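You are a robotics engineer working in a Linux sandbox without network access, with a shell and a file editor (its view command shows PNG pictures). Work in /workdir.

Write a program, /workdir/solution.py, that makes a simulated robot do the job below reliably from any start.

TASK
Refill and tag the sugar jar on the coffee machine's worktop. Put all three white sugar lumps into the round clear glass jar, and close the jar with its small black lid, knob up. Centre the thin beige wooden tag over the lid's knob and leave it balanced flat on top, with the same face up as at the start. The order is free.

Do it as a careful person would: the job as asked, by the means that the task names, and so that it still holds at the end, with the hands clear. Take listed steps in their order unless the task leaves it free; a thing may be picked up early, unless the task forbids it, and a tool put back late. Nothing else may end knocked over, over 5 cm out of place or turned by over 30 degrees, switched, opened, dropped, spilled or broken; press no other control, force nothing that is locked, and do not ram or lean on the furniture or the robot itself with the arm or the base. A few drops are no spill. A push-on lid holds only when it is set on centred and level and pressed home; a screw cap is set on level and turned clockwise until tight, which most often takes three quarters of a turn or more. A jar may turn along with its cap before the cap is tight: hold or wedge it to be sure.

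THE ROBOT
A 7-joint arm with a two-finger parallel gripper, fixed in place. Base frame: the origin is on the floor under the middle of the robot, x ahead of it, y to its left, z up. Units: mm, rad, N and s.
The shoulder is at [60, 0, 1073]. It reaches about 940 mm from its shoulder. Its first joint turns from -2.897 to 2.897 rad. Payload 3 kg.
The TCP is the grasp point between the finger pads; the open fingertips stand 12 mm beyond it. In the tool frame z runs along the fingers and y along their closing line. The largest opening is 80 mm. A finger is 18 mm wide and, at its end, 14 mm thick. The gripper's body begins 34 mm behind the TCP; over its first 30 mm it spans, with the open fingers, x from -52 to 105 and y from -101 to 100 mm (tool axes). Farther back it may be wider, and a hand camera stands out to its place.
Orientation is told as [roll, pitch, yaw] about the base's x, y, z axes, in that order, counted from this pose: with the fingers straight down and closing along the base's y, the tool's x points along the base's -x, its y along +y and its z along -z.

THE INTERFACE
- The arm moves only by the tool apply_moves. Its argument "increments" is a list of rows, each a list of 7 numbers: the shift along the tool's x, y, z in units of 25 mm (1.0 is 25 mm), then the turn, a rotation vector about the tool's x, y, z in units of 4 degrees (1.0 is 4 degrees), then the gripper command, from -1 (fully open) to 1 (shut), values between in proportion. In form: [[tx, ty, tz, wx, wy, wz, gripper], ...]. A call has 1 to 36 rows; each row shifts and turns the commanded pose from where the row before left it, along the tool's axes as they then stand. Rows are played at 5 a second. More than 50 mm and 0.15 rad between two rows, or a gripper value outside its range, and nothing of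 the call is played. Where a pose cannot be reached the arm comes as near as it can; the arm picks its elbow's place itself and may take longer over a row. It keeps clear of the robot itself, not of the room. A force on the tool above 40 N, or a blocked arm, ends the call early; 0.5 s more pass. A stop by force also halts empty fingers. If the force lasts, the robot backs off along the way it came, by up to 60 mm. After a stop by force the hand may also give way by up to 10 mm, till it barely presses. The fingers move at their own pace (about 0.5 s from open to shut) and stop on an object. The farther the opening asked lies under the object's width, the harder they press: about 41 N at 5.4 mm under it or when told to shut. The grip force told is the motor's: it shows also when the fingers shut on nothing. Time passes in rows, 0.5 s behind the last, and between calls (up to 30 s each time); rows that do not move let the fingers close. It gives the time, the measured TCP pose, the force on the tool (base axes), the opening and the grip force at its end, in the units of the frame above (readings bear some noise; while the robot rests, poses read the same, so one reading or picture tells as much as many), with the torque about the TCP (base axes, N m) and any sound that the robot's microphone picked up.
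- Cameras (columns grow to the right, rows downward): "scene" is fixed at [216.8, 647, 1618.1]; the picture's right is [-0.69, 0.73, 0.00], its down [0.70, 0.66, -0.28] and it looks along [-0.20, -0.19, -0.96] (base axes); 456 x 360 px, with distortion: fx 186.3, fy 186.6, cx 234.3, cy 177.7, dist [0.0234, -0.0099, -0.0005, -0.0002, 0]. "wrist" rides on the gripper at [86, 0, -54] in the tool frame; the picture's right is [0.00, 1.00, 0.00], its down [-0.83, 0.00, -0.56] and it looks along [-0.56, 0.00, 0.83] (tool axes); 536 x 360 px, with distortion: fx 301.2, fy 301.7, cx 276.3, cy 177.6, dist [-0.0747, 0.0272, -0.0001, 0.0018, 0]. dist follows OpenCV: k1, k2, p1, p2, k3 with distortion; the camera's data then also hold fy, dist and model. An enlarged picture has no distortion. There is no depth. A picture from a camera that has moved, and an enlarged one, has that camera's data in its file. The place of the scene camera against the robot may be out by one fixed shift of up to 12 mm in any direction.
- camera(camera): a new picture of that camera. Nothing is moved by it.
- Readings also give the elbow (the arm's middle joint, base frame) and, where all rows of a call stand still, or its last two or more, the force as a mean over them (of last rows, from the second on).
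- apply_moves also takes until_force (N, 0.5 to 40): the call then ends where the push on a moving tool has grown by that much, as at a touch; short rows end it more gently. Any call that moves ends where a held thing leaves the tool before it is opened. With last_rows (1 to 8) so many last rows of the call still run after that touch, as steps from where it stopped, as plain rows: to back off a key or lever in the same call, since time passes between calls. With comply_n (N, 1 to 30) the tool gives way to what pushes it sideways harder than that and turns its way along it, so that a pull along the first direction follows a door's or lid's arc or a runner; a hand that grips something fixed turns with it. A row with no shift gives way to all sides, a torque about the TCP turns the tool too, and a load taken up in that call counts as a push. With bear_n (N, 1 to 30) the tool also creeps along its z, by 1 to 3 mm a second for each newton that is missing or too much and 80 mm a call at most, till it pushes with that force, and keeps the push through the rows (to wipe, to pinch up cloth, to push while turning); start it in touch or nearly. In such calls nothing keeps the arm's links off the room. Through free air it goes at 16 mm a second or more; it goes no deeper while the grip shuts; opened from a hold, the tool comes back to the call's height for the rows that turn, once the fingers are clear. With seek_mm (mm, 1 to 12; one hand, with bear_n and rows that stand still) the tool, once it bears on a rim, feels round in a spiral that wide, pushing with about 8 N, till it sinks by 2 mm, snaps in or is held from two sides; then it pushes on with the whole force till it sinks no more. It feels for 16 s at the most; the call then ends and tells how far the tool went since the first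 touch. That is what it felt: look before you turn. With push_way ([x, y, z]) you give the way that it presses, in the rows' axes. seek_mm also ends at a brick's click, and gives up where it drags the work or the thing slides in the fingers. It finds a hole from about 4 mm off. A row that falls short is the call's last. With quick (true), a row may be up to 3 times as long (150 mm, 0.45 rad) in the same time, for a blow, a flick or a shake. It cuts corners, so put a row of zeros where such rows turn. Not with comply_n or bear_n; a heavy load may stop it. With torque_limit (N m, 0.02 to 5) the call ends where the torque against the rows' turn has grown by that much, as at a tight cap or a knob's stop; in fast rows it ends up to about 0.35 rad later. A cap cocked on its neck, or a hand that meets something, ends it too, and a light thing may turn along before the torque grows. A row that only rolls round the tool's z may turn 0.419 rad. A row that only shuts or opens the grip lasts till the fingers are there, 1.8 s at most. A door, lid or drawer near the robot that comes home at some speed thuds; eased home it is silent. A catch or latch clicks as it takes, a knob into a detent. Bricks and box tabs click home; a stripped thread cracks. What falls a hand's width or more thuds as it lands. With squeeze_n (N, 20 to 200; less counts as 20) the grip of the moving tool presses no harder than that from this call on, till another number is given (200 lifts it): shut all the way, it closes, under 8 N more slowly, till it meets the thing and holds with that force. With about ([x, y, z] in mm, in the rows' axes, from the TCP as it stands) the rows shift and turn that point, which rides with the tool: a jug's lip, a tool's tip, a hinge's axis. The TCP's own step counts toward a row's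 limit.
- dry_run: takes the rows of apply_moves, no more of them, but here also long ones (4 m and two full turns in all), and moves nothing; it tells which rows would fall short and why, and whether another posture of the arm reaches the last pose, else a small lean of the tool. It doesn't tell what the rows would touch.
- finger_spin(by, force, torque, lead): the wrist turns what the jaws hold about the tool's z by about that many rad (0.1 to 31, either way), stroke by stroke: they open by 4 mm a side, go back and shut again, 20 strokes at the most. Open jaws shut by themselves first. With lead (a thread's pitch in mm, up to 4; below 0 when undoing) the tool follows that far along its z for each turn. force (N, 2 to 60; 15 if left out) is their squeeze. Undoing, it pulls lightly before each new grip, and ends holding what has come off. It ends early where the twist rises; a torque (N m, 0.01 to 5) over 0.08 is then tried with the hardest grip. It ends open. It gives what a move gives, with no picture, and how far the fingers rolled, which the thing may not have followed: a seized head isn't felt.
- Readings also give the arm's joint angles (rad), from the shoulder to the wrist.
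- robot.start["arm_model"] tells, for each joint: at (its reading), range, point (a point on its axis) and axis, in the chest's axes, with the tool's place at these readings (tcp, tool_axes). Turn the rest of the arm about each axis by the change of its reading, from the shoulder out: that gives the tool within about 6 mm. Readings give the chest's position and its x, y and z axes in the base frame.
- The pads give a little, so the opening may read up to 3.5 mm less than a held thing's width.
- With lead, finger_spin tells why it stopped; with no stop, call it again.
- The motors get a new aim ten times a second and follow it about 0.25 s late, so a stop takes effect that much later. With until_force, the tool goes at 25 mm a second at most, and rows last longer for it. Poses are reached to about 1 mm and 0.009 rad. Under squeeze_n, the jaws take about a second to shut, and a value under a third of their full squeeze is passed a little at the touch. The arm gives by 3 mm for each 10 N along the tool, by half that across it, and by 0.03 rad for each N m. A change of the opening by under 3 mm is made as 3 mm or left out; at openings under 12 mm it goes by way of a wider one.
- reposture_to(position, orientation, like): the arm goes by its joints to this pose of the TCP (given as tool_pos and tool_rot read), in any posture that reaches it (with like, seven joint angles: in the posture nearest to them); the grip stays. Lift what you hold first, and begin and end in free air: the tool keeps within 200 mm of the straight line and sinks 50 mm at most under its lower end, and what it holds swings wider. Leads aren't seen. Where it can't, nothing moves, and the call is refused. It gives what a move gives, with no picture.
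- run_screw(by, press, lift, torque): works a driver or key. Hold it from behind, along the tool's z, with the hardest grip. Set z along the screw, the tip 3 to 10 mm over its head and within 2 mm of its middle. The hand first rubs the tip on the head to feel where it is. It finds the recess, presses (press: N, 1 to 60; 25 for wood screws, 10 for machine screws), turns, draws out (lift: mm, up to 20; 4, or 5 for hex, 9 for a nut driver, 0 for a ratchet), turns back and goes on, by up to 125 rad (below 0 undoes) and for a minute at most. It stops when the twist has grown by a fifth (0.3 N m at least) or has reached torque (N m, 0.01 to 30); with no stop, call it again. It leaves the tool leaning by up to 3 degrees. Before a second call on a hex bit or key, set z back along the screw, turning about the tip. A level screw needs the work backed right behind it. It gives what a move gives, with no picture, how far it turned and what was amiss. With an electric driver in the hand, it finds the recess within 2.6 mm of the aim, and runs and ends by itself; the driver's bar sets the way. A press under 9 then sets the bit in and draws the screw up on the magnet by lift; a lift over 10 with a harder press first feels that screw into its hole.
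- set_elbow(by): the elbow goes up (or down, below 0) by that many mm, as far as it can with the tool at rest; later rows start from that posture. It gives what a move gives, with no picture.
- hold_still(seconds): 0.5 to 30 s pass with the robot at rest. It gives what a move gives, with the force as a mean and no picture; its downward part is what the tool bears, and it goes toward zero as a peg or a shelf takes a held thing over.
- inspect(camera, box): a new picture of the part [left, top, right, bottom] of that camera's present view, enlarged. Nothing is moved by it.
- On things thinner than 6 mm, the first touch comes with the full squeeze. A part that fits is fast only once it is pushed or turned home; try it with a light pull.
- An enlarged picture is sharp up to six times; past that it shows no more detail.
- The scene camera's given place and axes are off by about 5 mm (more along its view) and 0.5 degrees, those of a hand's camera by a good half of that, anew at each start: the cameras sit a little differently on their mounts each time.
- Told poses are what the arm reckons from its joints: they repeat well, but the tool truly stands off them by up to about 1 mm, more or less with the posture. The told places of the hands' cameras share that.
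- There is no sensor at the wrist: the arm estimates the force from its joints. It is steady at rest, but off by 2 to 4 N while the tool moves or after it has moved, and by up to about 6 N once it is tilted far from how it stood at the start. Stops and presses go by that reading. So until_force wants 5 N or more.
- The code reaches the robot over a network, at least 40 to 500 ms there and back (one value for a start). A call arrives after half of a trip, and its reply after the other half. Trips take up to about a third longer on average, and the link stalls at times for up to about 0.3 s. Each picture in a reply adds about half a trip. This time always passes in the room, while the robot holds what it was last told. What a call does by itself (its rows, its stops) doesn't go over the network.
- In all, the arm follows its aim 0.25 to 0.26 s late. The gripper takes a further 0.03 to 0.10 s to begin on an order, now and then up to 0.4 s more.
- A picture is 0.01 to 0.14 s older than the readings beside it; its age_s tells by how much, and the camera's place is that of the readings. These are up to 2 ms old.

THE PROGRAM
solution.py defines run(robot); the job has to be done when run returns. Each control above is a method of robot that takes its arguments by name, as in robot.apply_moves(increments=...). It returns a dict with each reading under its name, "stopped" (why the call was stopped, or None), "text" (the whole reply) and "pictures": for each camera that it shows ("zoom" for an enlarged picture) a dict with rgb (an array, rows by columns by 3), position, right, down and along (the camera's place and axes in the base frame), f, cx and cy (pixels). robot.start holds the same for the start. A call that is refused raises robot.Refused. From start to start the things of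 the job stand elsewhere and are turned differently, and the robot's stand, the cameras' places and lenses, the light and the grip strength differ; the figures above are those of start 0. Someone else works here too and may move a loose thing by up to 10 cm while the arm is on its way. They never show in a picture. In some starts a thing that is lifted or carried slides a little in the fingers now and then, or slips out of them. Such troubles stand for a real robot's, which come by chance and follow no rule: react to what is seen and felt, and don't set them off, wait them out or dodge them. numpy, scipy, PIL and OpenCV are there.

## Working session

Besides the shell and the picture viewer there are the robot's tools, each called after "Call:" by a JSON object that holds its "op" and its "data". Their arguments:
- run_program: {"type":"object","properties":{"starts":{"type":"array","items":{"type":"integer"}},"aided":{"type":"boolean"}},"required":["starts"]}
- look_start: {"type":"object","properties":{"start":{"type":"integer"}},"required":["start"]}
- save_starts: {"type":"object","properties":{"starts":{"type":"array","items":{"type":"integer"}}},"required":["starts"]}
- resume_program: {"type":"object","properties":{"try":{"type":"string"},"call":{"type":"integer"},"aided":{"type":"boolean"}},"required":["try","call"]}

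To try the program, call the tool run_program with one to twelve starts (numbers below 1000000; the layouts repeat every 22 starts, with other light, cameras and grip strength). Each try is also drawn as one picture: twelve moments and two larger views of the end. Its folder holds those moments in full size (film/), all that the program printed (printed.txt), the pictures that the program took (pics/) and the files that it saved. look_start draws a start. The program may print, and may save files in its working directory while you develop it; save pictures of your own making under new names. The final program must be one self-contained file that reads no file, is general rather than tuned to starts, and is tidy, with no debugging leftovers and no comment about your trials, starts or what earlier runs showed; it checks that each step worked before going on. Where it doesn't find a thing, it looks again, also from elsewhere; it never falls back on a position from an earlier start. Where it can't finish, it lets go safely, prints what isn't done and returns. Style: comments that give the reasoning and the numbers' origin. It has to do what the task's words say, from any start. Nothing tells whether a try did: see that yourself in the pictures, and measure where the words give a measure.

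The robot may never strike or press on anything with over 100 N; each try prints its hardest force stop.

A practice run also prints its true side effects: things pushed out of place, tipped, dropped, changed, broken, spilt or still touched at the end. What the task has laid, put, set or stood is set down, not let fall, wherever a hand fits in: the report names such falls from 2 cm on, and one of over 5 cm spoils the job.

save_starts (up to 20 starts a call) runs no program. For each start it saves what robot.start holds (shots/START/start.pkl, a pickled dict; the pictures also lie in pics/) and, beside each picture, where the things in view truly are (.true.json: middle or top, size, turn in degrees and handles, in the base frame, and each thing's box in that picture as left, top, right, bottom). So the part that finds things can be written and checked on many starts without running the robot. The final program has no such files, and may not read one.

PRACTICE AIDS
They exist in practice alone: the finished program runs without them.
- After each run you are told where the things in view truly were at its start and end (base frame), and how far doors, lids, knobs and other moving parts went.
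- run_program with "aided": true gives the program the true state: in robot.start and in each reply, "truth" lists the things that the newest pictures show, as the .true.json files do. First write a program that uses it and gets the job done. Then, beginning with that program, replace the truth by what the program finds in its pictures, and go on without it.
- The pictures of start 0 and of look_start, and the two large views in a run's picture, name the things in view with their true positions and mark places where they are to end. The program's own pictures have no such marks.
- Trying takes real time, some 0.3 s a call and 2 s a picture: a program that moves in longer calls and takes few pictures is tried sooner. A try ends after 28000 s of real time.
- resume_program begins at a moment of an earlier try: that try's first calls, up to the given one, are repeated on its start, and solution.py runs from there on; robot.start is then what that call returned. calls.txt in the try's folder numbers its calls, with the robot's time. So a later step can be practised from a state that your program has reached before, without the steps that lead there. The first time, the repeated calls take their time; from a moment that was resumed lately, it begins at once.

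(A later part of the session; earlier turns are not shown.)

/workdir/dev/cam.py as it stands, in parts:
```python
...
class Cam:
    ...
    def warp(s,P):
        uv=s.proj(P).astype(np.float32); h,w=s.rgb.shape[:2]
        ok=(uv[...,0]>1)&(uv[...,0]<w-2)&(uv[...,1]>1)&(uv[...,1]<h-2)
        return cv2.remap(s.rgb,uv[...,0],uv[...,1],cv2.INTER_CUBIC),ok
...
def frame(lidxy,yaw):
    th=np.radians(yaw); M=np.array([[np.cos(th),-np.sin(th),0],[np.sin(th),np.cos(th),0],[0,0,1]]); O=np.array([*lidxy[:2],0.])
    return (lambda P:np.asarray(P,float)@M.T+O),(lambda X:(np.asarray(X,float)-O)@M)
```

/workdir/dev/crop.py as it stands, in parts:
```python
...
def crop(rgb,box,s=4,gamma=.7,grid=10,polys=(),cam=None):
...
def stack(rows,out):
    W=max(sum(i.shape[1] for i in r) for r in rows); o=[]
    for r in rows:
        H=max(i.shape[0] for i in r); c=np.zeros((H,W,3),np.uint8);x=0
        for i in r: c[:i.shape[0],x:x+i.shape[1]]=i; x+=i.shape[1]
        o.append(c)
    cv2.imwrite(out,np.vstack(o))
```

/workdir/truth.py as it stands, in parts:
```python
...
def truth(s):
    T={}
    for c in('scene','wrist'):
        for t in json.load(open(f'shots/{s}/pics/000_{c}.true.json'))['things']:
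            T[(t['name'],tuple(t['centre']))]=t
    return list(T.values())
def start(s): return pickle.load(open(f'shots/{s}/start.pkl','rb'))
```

View /workdir/pics/a.png

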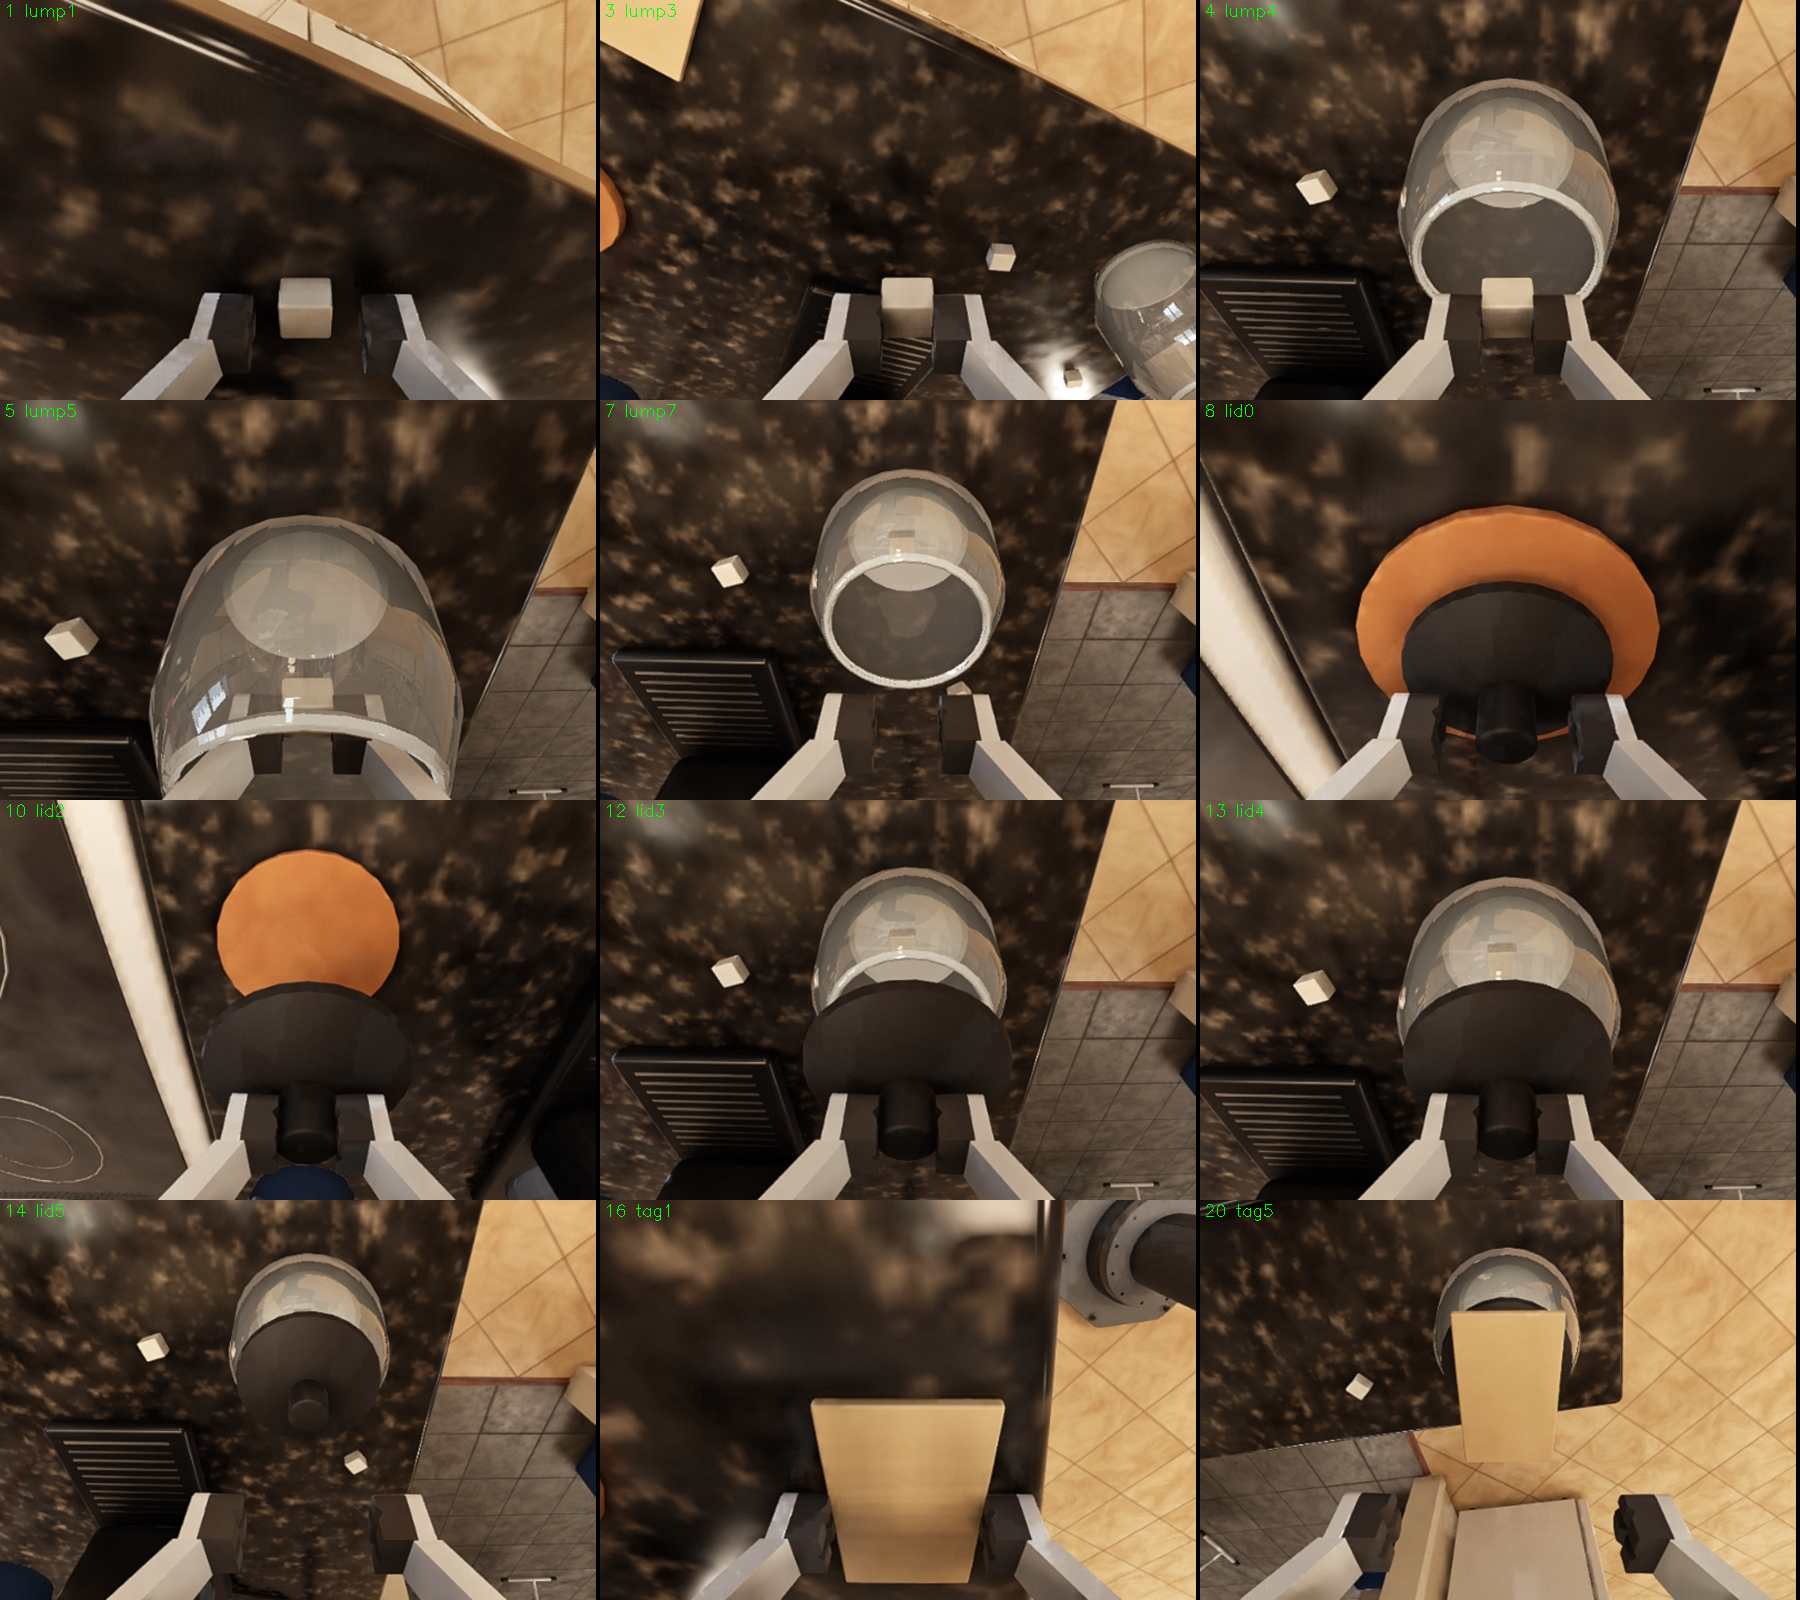

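```bash
cd /workdir; cat > dev/kin.py <<'E'
import numpy as np
from scipy.spatial.transform import Rotation as Rot
def rod(w):
    import cv2
    return cv2.Rodrigues(np.asarray(w,float))[0]
class Kin:
    def __init__(s,st):
        m=st['arm_model']; s.q0=np.array(m['at']); s.lim=np.array(m['range']); O=np.array(st['chest position'])
        s.pt=np.array(m['point'])+O; s.ax=np.array(m['axis']); s.ax/=np.linalg.norm(s.ax,axis=1)[:,None]; s.tcp=np.array(m['tcp'])+O; s.Rt=np.array(m['tool_axes']).T
    def fk(s,q):
        R=np.eye(3);t=np.zeros(3);P=[];A=[]
        for i in range(7):
            p=R@s.pt[i]+t;a=R@s.ax[i];P.append(p);A.append(a)
            D=rod(a*(q[i]-s.q0[i]));R=D@R;t=D@(t-p)+p
        return R@s.tcp+t,R@s.Rt,np.array(P),np.array(A)
    def jac(s,q):
        p,R,P,A=s.fk(q); return p,R,np.vstack([np.cross(A,p-P).T/1000,A.T])
    def step(s,q,p,R,Wt=np.ones(7),n=2):
        for _ in range(n):
            p0,R0,J=s.jac(q); e=np.r_[(p-p0)/1000,Rot.from_matrix(R@R0.T).as_rotvec()]
            q=q+Wt*(J.T@np.linalg.solve((J*Wt)@J.T+1e-5*np.eye(6),e))
        return q
E
python3 - <<'E'
import sys,re; sys.path.insert(0,'dev')
from kin import *; from truth import *
np.set_printoptions(precision=2,suppress=True,linewidth=150)
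for run,s in(('004_start0',0),('005_start8',8),('006_start10',10)):
    K=Kin(start(s)); qs=[K.q0]+[np.array(eval(m)) for m in re.findall(r' q (\[[^\]]*\])',open(f'runs/{run}/printed.txt').read())]
    print(run)
    for a,b in zip(qs[:-1],qs[1:]):
        if abs(a-b).max()<.15: continue
        pa,Ra,_,_=K.fk(a);pb,Rb,Pb,_=K.fk(b);w=Rot.from_matrix(Ra.T@Rb).as_rotvec();q=a.copy()
        for t in np.linspace(0,1,15)[1:]: q=K.step(q,pa+t*(pb-pa),Ra@rod(w*t))
        P=K.fk(q)[2]; print(b,q-b,'elbow',np.round(np.linalg.norm(P[3]-Pb[3])),'wrist',np.round(np.linalg.norm(P[5]-Pb[5])))
E
```

```text
004_start0
[ 1.23 -0.52 -0.16  2.04 -0.08  1.62  0.3 ] [ 0.01 -0.   -0.01 -0.   -0.    0.    0.  ] elbow 1.0 wrist 0.0
[ 1.15 -0.92 -0.07  2.56 -0.33  0.84  0.45] [-0.  0.  0.  0.  0. -0. -0.] elbow 1.0 wrist 0.0
[ 1.34 -0.99 -0.67  2.38 -0.35  1.18 -0.43] [-0.  0.  0.  0.  0. -0. -0.] elbow 1.0 wrist 0.0
[ 1.62 -0.38 -1.04  2.05 -0.34  1.31 -0.67] [ 0.01 -0.   -0.   -0.   -0.    0.    0.  ] elbow 1.0 wrist 0.0
[ 1.65  0.26 -1.23  2.    0.28  1.07 -0.49] [-0.02 -0.01  0.02  0.   -0.02 -0.    0.01] elbow 4.0 wrist 1.0
[ 1.39  0.52 -1.    1.82  0.5   1.07 -0.59] [ 0.01  0.01 -0.01 -0.    0.01  0.   -0.01] elbow 2.0 wrist 1.0
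[ 1.34 -0.46 -1.01  2.64 -0.52  0.33 -0.04] [ 0. -0. -0. -0. -0.  0.  0.] elbow 0.0 wrist 0.0
[ 1.33 -0.57 -0.68  2.29 -0.36  1.33  0.03] [-0.01  0.    0.01  0.    0.   -0.   -0.  ] elbow 2.0 wrist 0.0
[ 1.38 -0.69 -0.3   2.59 -0.41  0.86  0.54] [-0.  0.  0.  0.  0. -0. -0.] elbow 0.0 wrist 0.0
[ 1.4  -0.21  0.13  2.   -0.28  1.28  1.41] [ 0.01  0.   -0.01 -0.   -0.    0.    0.  ] elbow 1.0 wrist 0.0
[ 1.27  0.29  0.04  1.55 -0.01  1.3   0.52] [ 0.02 -0.   -0.02  0.    0.01 -0.   -0.  ] elbow 2.0 wrist 0.0
[ 1.24  0.5   0.03  1.39 -0.02  1.25  0.49] [ 0.01 -0.   -0.01  0.    0.   -0.   -0.  ] elbow 1.0 wrist 0.0
[ 1.38 -0.07  0.03  2.33 -0.75  0.49  1.22] [ 0.01  0.   -0.01 -0.   -0.    0.    0.  ] elbow 0.0 wrist 0.0
005_start8
[ 1.23 -0.66 -0.06  2.09 -0.04  1.71  1.18] [ 0.02 -0.   -0.01 -0.   -0.01  0.    0.01] elbow 4.0 wrist 1.0
[ 1.19 -0.57 -0.51  1.64 -0.29  2.    0.62] [-0.02  0.01  0.01  0.    0.01 -0.   -0.01] elbow 3.0 wrist 1.0
[ 0.76 -0.48 -0.29  1.66 -0.14  1.94  2.03] [ 0.03 -0.   -0.01 -0.   -0.01  0.    0.01] elbow 3.0 wrist 1.0
[ 0.94 -0.51 -0.39  1.65 -0.2   1.97  1.3 ] [ 0.01 -0.   -0.01 -0.   -0.    0.    0.  ] elbow 2.0 wrist 0.0
[ 1.12 -0.55 -0.48  1.64 -0.27  1.98  0.59] [ 0.02 -0.01 -0.01 -0.   -0.01  0.    0.01] elbow 3.0 wrist 1.0
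[ 1.35 -0.62 -0.57  1.64 -0.36  2.02 -0.08] [-0.01  0.    0.    0.    0.   -0.   -0.01] elbow 2.0 wrist 0.0
[ 1.58 -0.72 -0.64  1.63 -0.47  2.08 -0.75] [-0.  0.  0.  0.  0. -0. -0.] elbow 0.0 wrist 0.0
[ 1.82 -0.84 -0.67  1.59 -0.59  2.18 -1.39] [-0.01  0.   -0.    0.    0.   -0.   -0.  ] elbow 2.0 wrist 0.0
[ 2.04 -0.97 -0.64  1.57 -0.72  2.29 -2.02] [-0.01  0.   -0.    0.    0.   -0.   -0.  ] elbow 1.0 wrist 0.0
[ 1.57 -0.71 -0.64  1.62 -0.46  2.09 -0.75] [ 0.02 -0.01 -0.   -0.   -0.01  0.01  0.01] elbow 4.0 wrist 1.0
[ 1.14 -0.56 -0.49  1.65 -0.28  1.98  0.6 ] [-0.02  0.01  0.01  0.    0.01 -0.   -0.01] elbow 3.0 wrist 1.0
[ 1.16 -1.32 -0.81  2.16  0.43  1.2   0.48] [ 0. -0.  0.  0. -0. -0.  0.] elbow 1.0 wrist 0.0
[ 1.14 -0.56 -0.49  1.65 -0.28  1.99  0.61] [ 0. -0. -0. -0. -0.  0.  0.] elbow 0.0 wrist 0.0
[ 1.58 -0.73 -0.64  1.62 -0.47  2.08 -0.75] [ 0.01 -0.   -0.   -0.   -0.    0.    0.  ] elbow 2.0 wrist 0.0
006_start10
[ 0.55  0.1   0.34  1.87 -0.04  1.18 -0.28] [ 0.01 -0.   -0.01  0.    0.   -0.   -0.  ] elbow 0.0 wrist 0.0
[ 0.56  0.26  0.33  2.05 -0.11  0.85 -0.23] [ 0. -0. -0.  0.  0. -0. -0.] elbow 0.0 wrist 0.0
[ 0.54  0.15  0.35  1.97 -0.06  1.03 -0.27] [ 0. -0. -0.  0.  0. -0. -0.] elbow 0.0 wrist 0.0
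[ 0.86  0.42  0.41  1.61 -0.18  1.15  0.51] [ 0. -0. -0.  0.  0. -0. -0.] elbow 0.0 wrist 0.0
[ 0.82  0.04  0.47  1.96 -0.02  1.15  0.51] [ 0. -0. -0.  0.  0. -0. -0.] elbow 0.0 wrist 0.0
[ 0.41  0.2   0.11  1.74 -0.01  1.2  -0.27] [ 0.02 -0.   -0.02  0.    0.   -0.   -0.  ] elbow 1.0 wrist 0.0
[ 0.47  0.63  0.11  1.33 -0.07  1.18 -0.19] [ 0.   -0.   -0.01  0.    0.   -0.   -0.  ] elbow 1.0 wrist 0.0
[ 0.47  0.61  0.12  1.24 -0.07  1.29 -0.2 ] [ 0. -0. -0.  0.  0. -0. -0.] elbow 0.0 wrist 0.0
[ 0.4   0.22  0.12  1.81 -0.03  1.1  -0.26] [ 0. -0. -0.  0.  0. -0. -0.] elbow 0.0 wrist 0.0
[ 0.91  0.4   0.35  1.58 -0.14  1.19  0.49] [-0.03  0.    0.03 -0.   -0.02  0.    0.01] elbow 3.0 wrist 1.0
[ 0.39  0.06  0.2   1.93 -0.01  1.16 -1.6 ] [ 0.01 -0.   -0.01  0.    0.   -0.   -0.  ] elbow 0.0 wrist 0.0
[ 0.39  0.25  0.19  2.11 -0.07  0.79 -1.54] [ 0.01 -0.   -0.01  0.    0.   -0.   -0.  ] elbow 1.0 wrist 0.0
[ 0.37  0.07  0.22  1.96 -0.01  1.11 -1.59] [ 0.01 -0.   -0.01  0.    0.   -0.   -0.  ] elbow 0.0 wrist 0.0
[ 0.81  0.41  0.48  1.55 -0.19  1.24 -0.87] [ 0.01 -0.   -0.01  0.    0.   -0.   -0.  ] elbow 1.0 wrist 0.0
[ 0.81  0.39  0.48  1.46 -0.18  1.34 -0.87] [ 0. -0. -0.  0.  0. -0. -0.] elbow 0.0 wrist 0.0
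```

```bash
cd /workdir; cat > dev/links.py <<'E'
import sys; sys.path.insert(0,'dev'); sys.path.insert(0,'.')
from cam import *; from crop import *; from truth import *; from kin import *
def balls(K,q):
    p,R,P,A=K.fk(q); w=P[5]; z=R[:,2]; out=[]
    for d in(135,170,207,245): out.append((p-z*d,48))
    out.append(((p-z*207+w)/2,52))
    for s in(-10,35,80): out.append((w+A[5]*s,54))
    for d,s,r in((60,85,46),(120,75,44),(170,40,56),(220,0,64),(280,0,64)): out.append((w-A[4]*d+A[5]*s,r))
    out.append((P[3],75))
    return out
ims=[]
def draw(pic,K,q,s):
    c=Cam(pic); polys=[]; a=np.linspace(0,6.29,40)
    for b,r in balls(K,q):
        d=b-c.p;d/=np.linalg.norm(d);e=np.cross(d,[0.1,0,1]);e/=np.linalg.norm(e);f=np.cross(d,e)
        polys.append(b+r*(np.outer(np.cos(a),e)+np.outer(np.sin(a),f)))
    ims.append(crop(pic['rgb'],[0,0,456,360],s,polys=polys,cam=c,grid=0,gamma=.9))
L=pickle.load(open('runs/005_start8/log.pkl','rb'));K=Kin(start(8))
for i in(3,6): draw(L[i]['pic'],K,np.array(L[i]['rd']['joint angles']),1.3)
L=pickle.load(open('runs/004_start0/log.pkl','rb'));K=Kin(start(0))
draw(L[16]['pic'],K,np.array(L[16]['rd']['joint angles']),1.3)
for s in(2,7,17): K=Kin(start(s)); draw(start(s)['pictures']['scene'],K,K.q0,1.3)
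stack([ims[:3],ims[3:]],'pics/a.png')
E
python3 dev/links.py
```

```text
(no output)
```

View /workdir/pics/a.png

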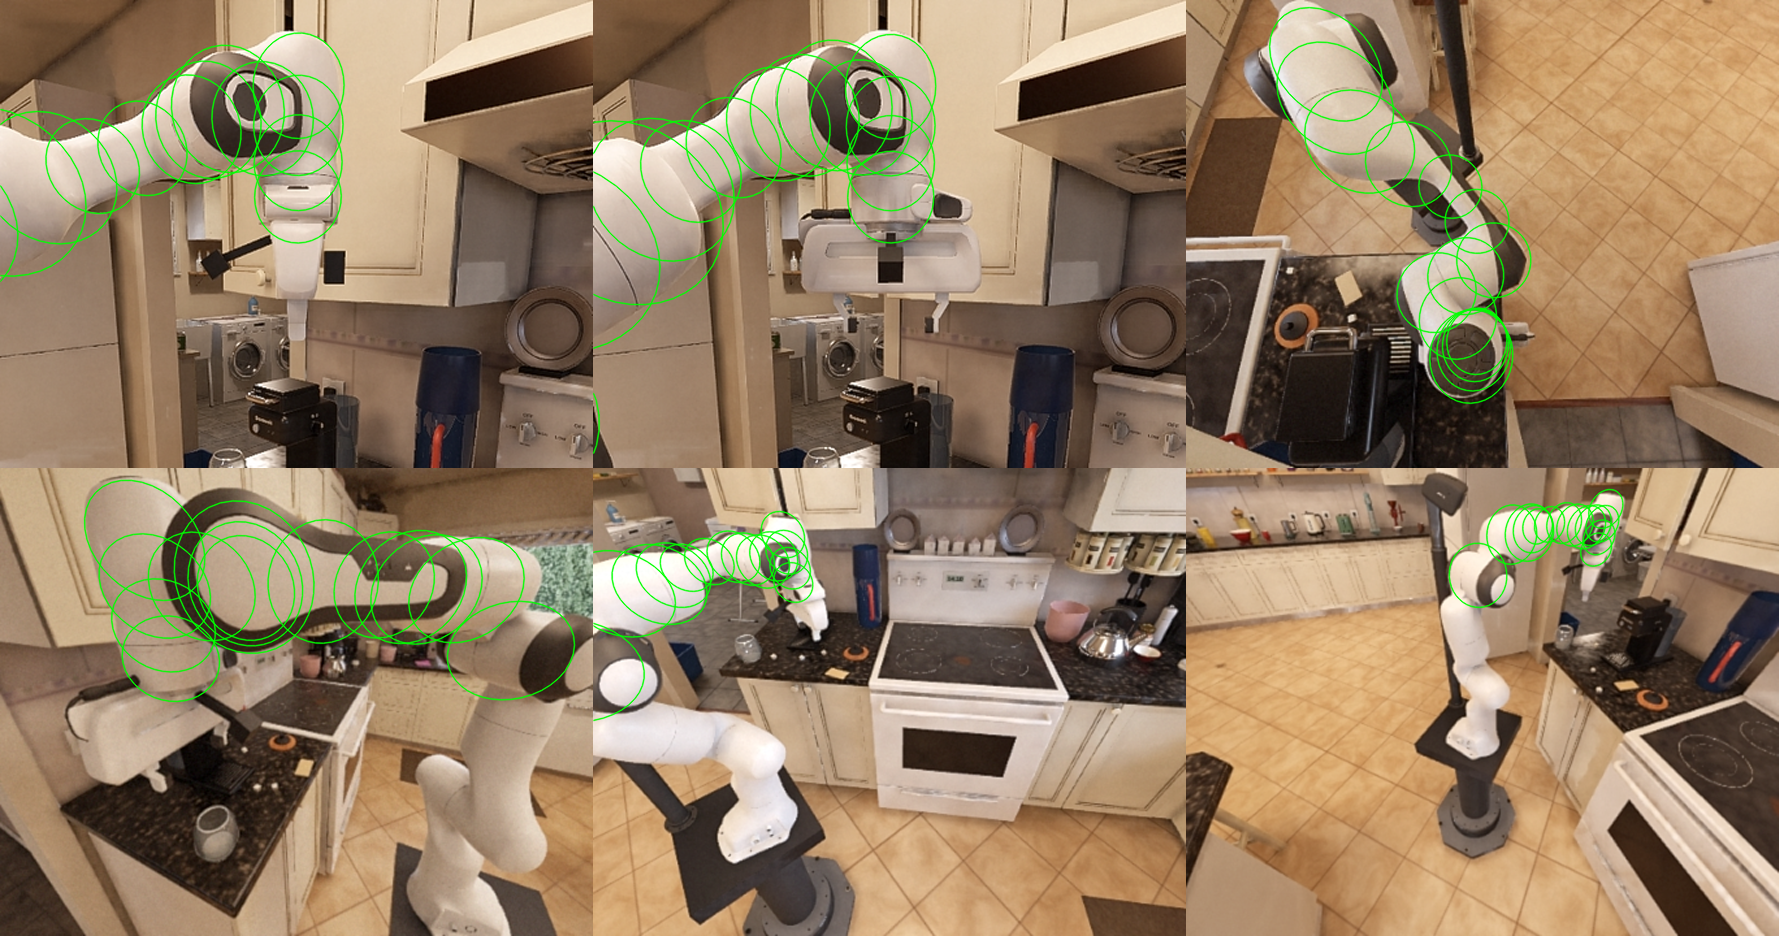

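```bash
cd /workdir; python3 - <<'E'
import sys; sys.path.insert(0,'dev')
from cam import *; from crop import *; from truth import *
L=pickle.load(open('runs/004_start0/log.pkl','rb')); corr=np.load('dev/corr004.npy')
W,Wi=frame([608,311],-45)
u,v=np.meshgrid(np.arange(-90,90.,.5),np.arange(-30,160.,.5))
ims=[]
for z in(936,939,942):
  prof=[]
  for i in(0,1,3,4,11,12):
    im,ok=Cam(L[i]['pic'],corr).warp(W(np.stack([u-260,v,np.full_like(u,z)],-1)))
    if z==939: ims.append(cv2.resize(crop(im,[0,0,360,380],1,grid=0),None,fx=.8,fy=.8))
    g=im[:,120:240].mean((1,2)); pk=[round(float(v[k,0]),1) for k in range(3,len(g)-3) if g[k]==g[k-3:k+4].max() and g[k]>g[max(0,k-10):k+10].min()+15]
    print(z,i,pk)
r=[]
for s in(1,2,3,4,5,6,8,11,13,14,15,16,17,18,19,20,21,23):
    lid=[t for t in truth(s) if t['name']=='sugar jar lid'][0]; W,Wi=frame(lid['centre'],lid['yaw'])
    im,ok=Cam(start(s)['pictures']['wrist']).warp(W(np.stack([u-260,v,np.full_like(u,939)],-1)))
    r.append(cv2.resize(crop(im,[0,0,360,380],1,grid=0),None,fx=.8,fy=.8))
stack([ims,r[:6],r[6:12],r[12:]],'pics/a.png')
E
```

```text
936 0 [-0.5, 15.0, 26.0, 37.0, 47.5, 59.0, 70.0, 81.0, 91.5]
936 1 [1.0, 15.0, 25.5, 37.5, 48.5, 59.0, 70.0, 81.5, 92.0]
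936 3 [-3.0, -0.5, 14.5, 25.5, 36.5, 47.5, 58.5, 69.0, 80.5]
936 4 [14.0, 25.0, 36.0, 47.0, 58.0, 68.5, 79.5, 90.5]
936 11 [-2.0, 14.0, 25.0, 36.0, 47.0, 58.0, 68.5, 79.5]
936 12 [-0.5, 14.5, 25.5, 36.5, 47.5, 58.0, 69.0, 80.0, 91.0]
939 0 [-2.5, 12.5, 23.5, 34.5, 44.5, 56.0, 67.0, 78.0, 88.5]
939 1 [-1.5, 12.5, 23.0, 35.0, 45.5, 56.0, 67.0, 78.5, 89.0]
939 3 [-6.0, -3.5, 11.5, 22.5, 33.0, 44.0, 55.0, 65.5, 76.5]
939 4 [11.0, 22.0, 32.5, 43.5, 54.5, 65.0, 76.0, 87.0]
939 11 [-6.0, 9.5, 20.5, 31.5, 42.5, 53.0, 63.5, 74.5]
939 12 [-3.5, 11.5, 22.0, 33.0, 44.0, 54.5, 65.5, 76.5, 87.0]
942 0 [-5.0, 9.5, 21.0, 32.0, 42.0, 53.0, 64.0, 75.0, 85.5]
942 1 [-4.0, 10.0, 20.5, 32.0, 43.0, 53.5, 64.0, 75.5, 86.0]
942 3 [-9.0, -6.5, 8.5, 19.0, 29.5, 40.5, 51.5, 62.0, 73.0]
942 4 [8.0, 18.5, 29.5, 40.0, 50.5, 61.5, 72.0, 83.0]
942 11 [-10.0, 5.5, 16.5, 27.0, 38.0, 48.5, 59.0, 69.5]
942 12 [-6.5, 8.0, 19.0, 30.0, 40.5, 51.0, 62.0, 72.5, 83.5]
```

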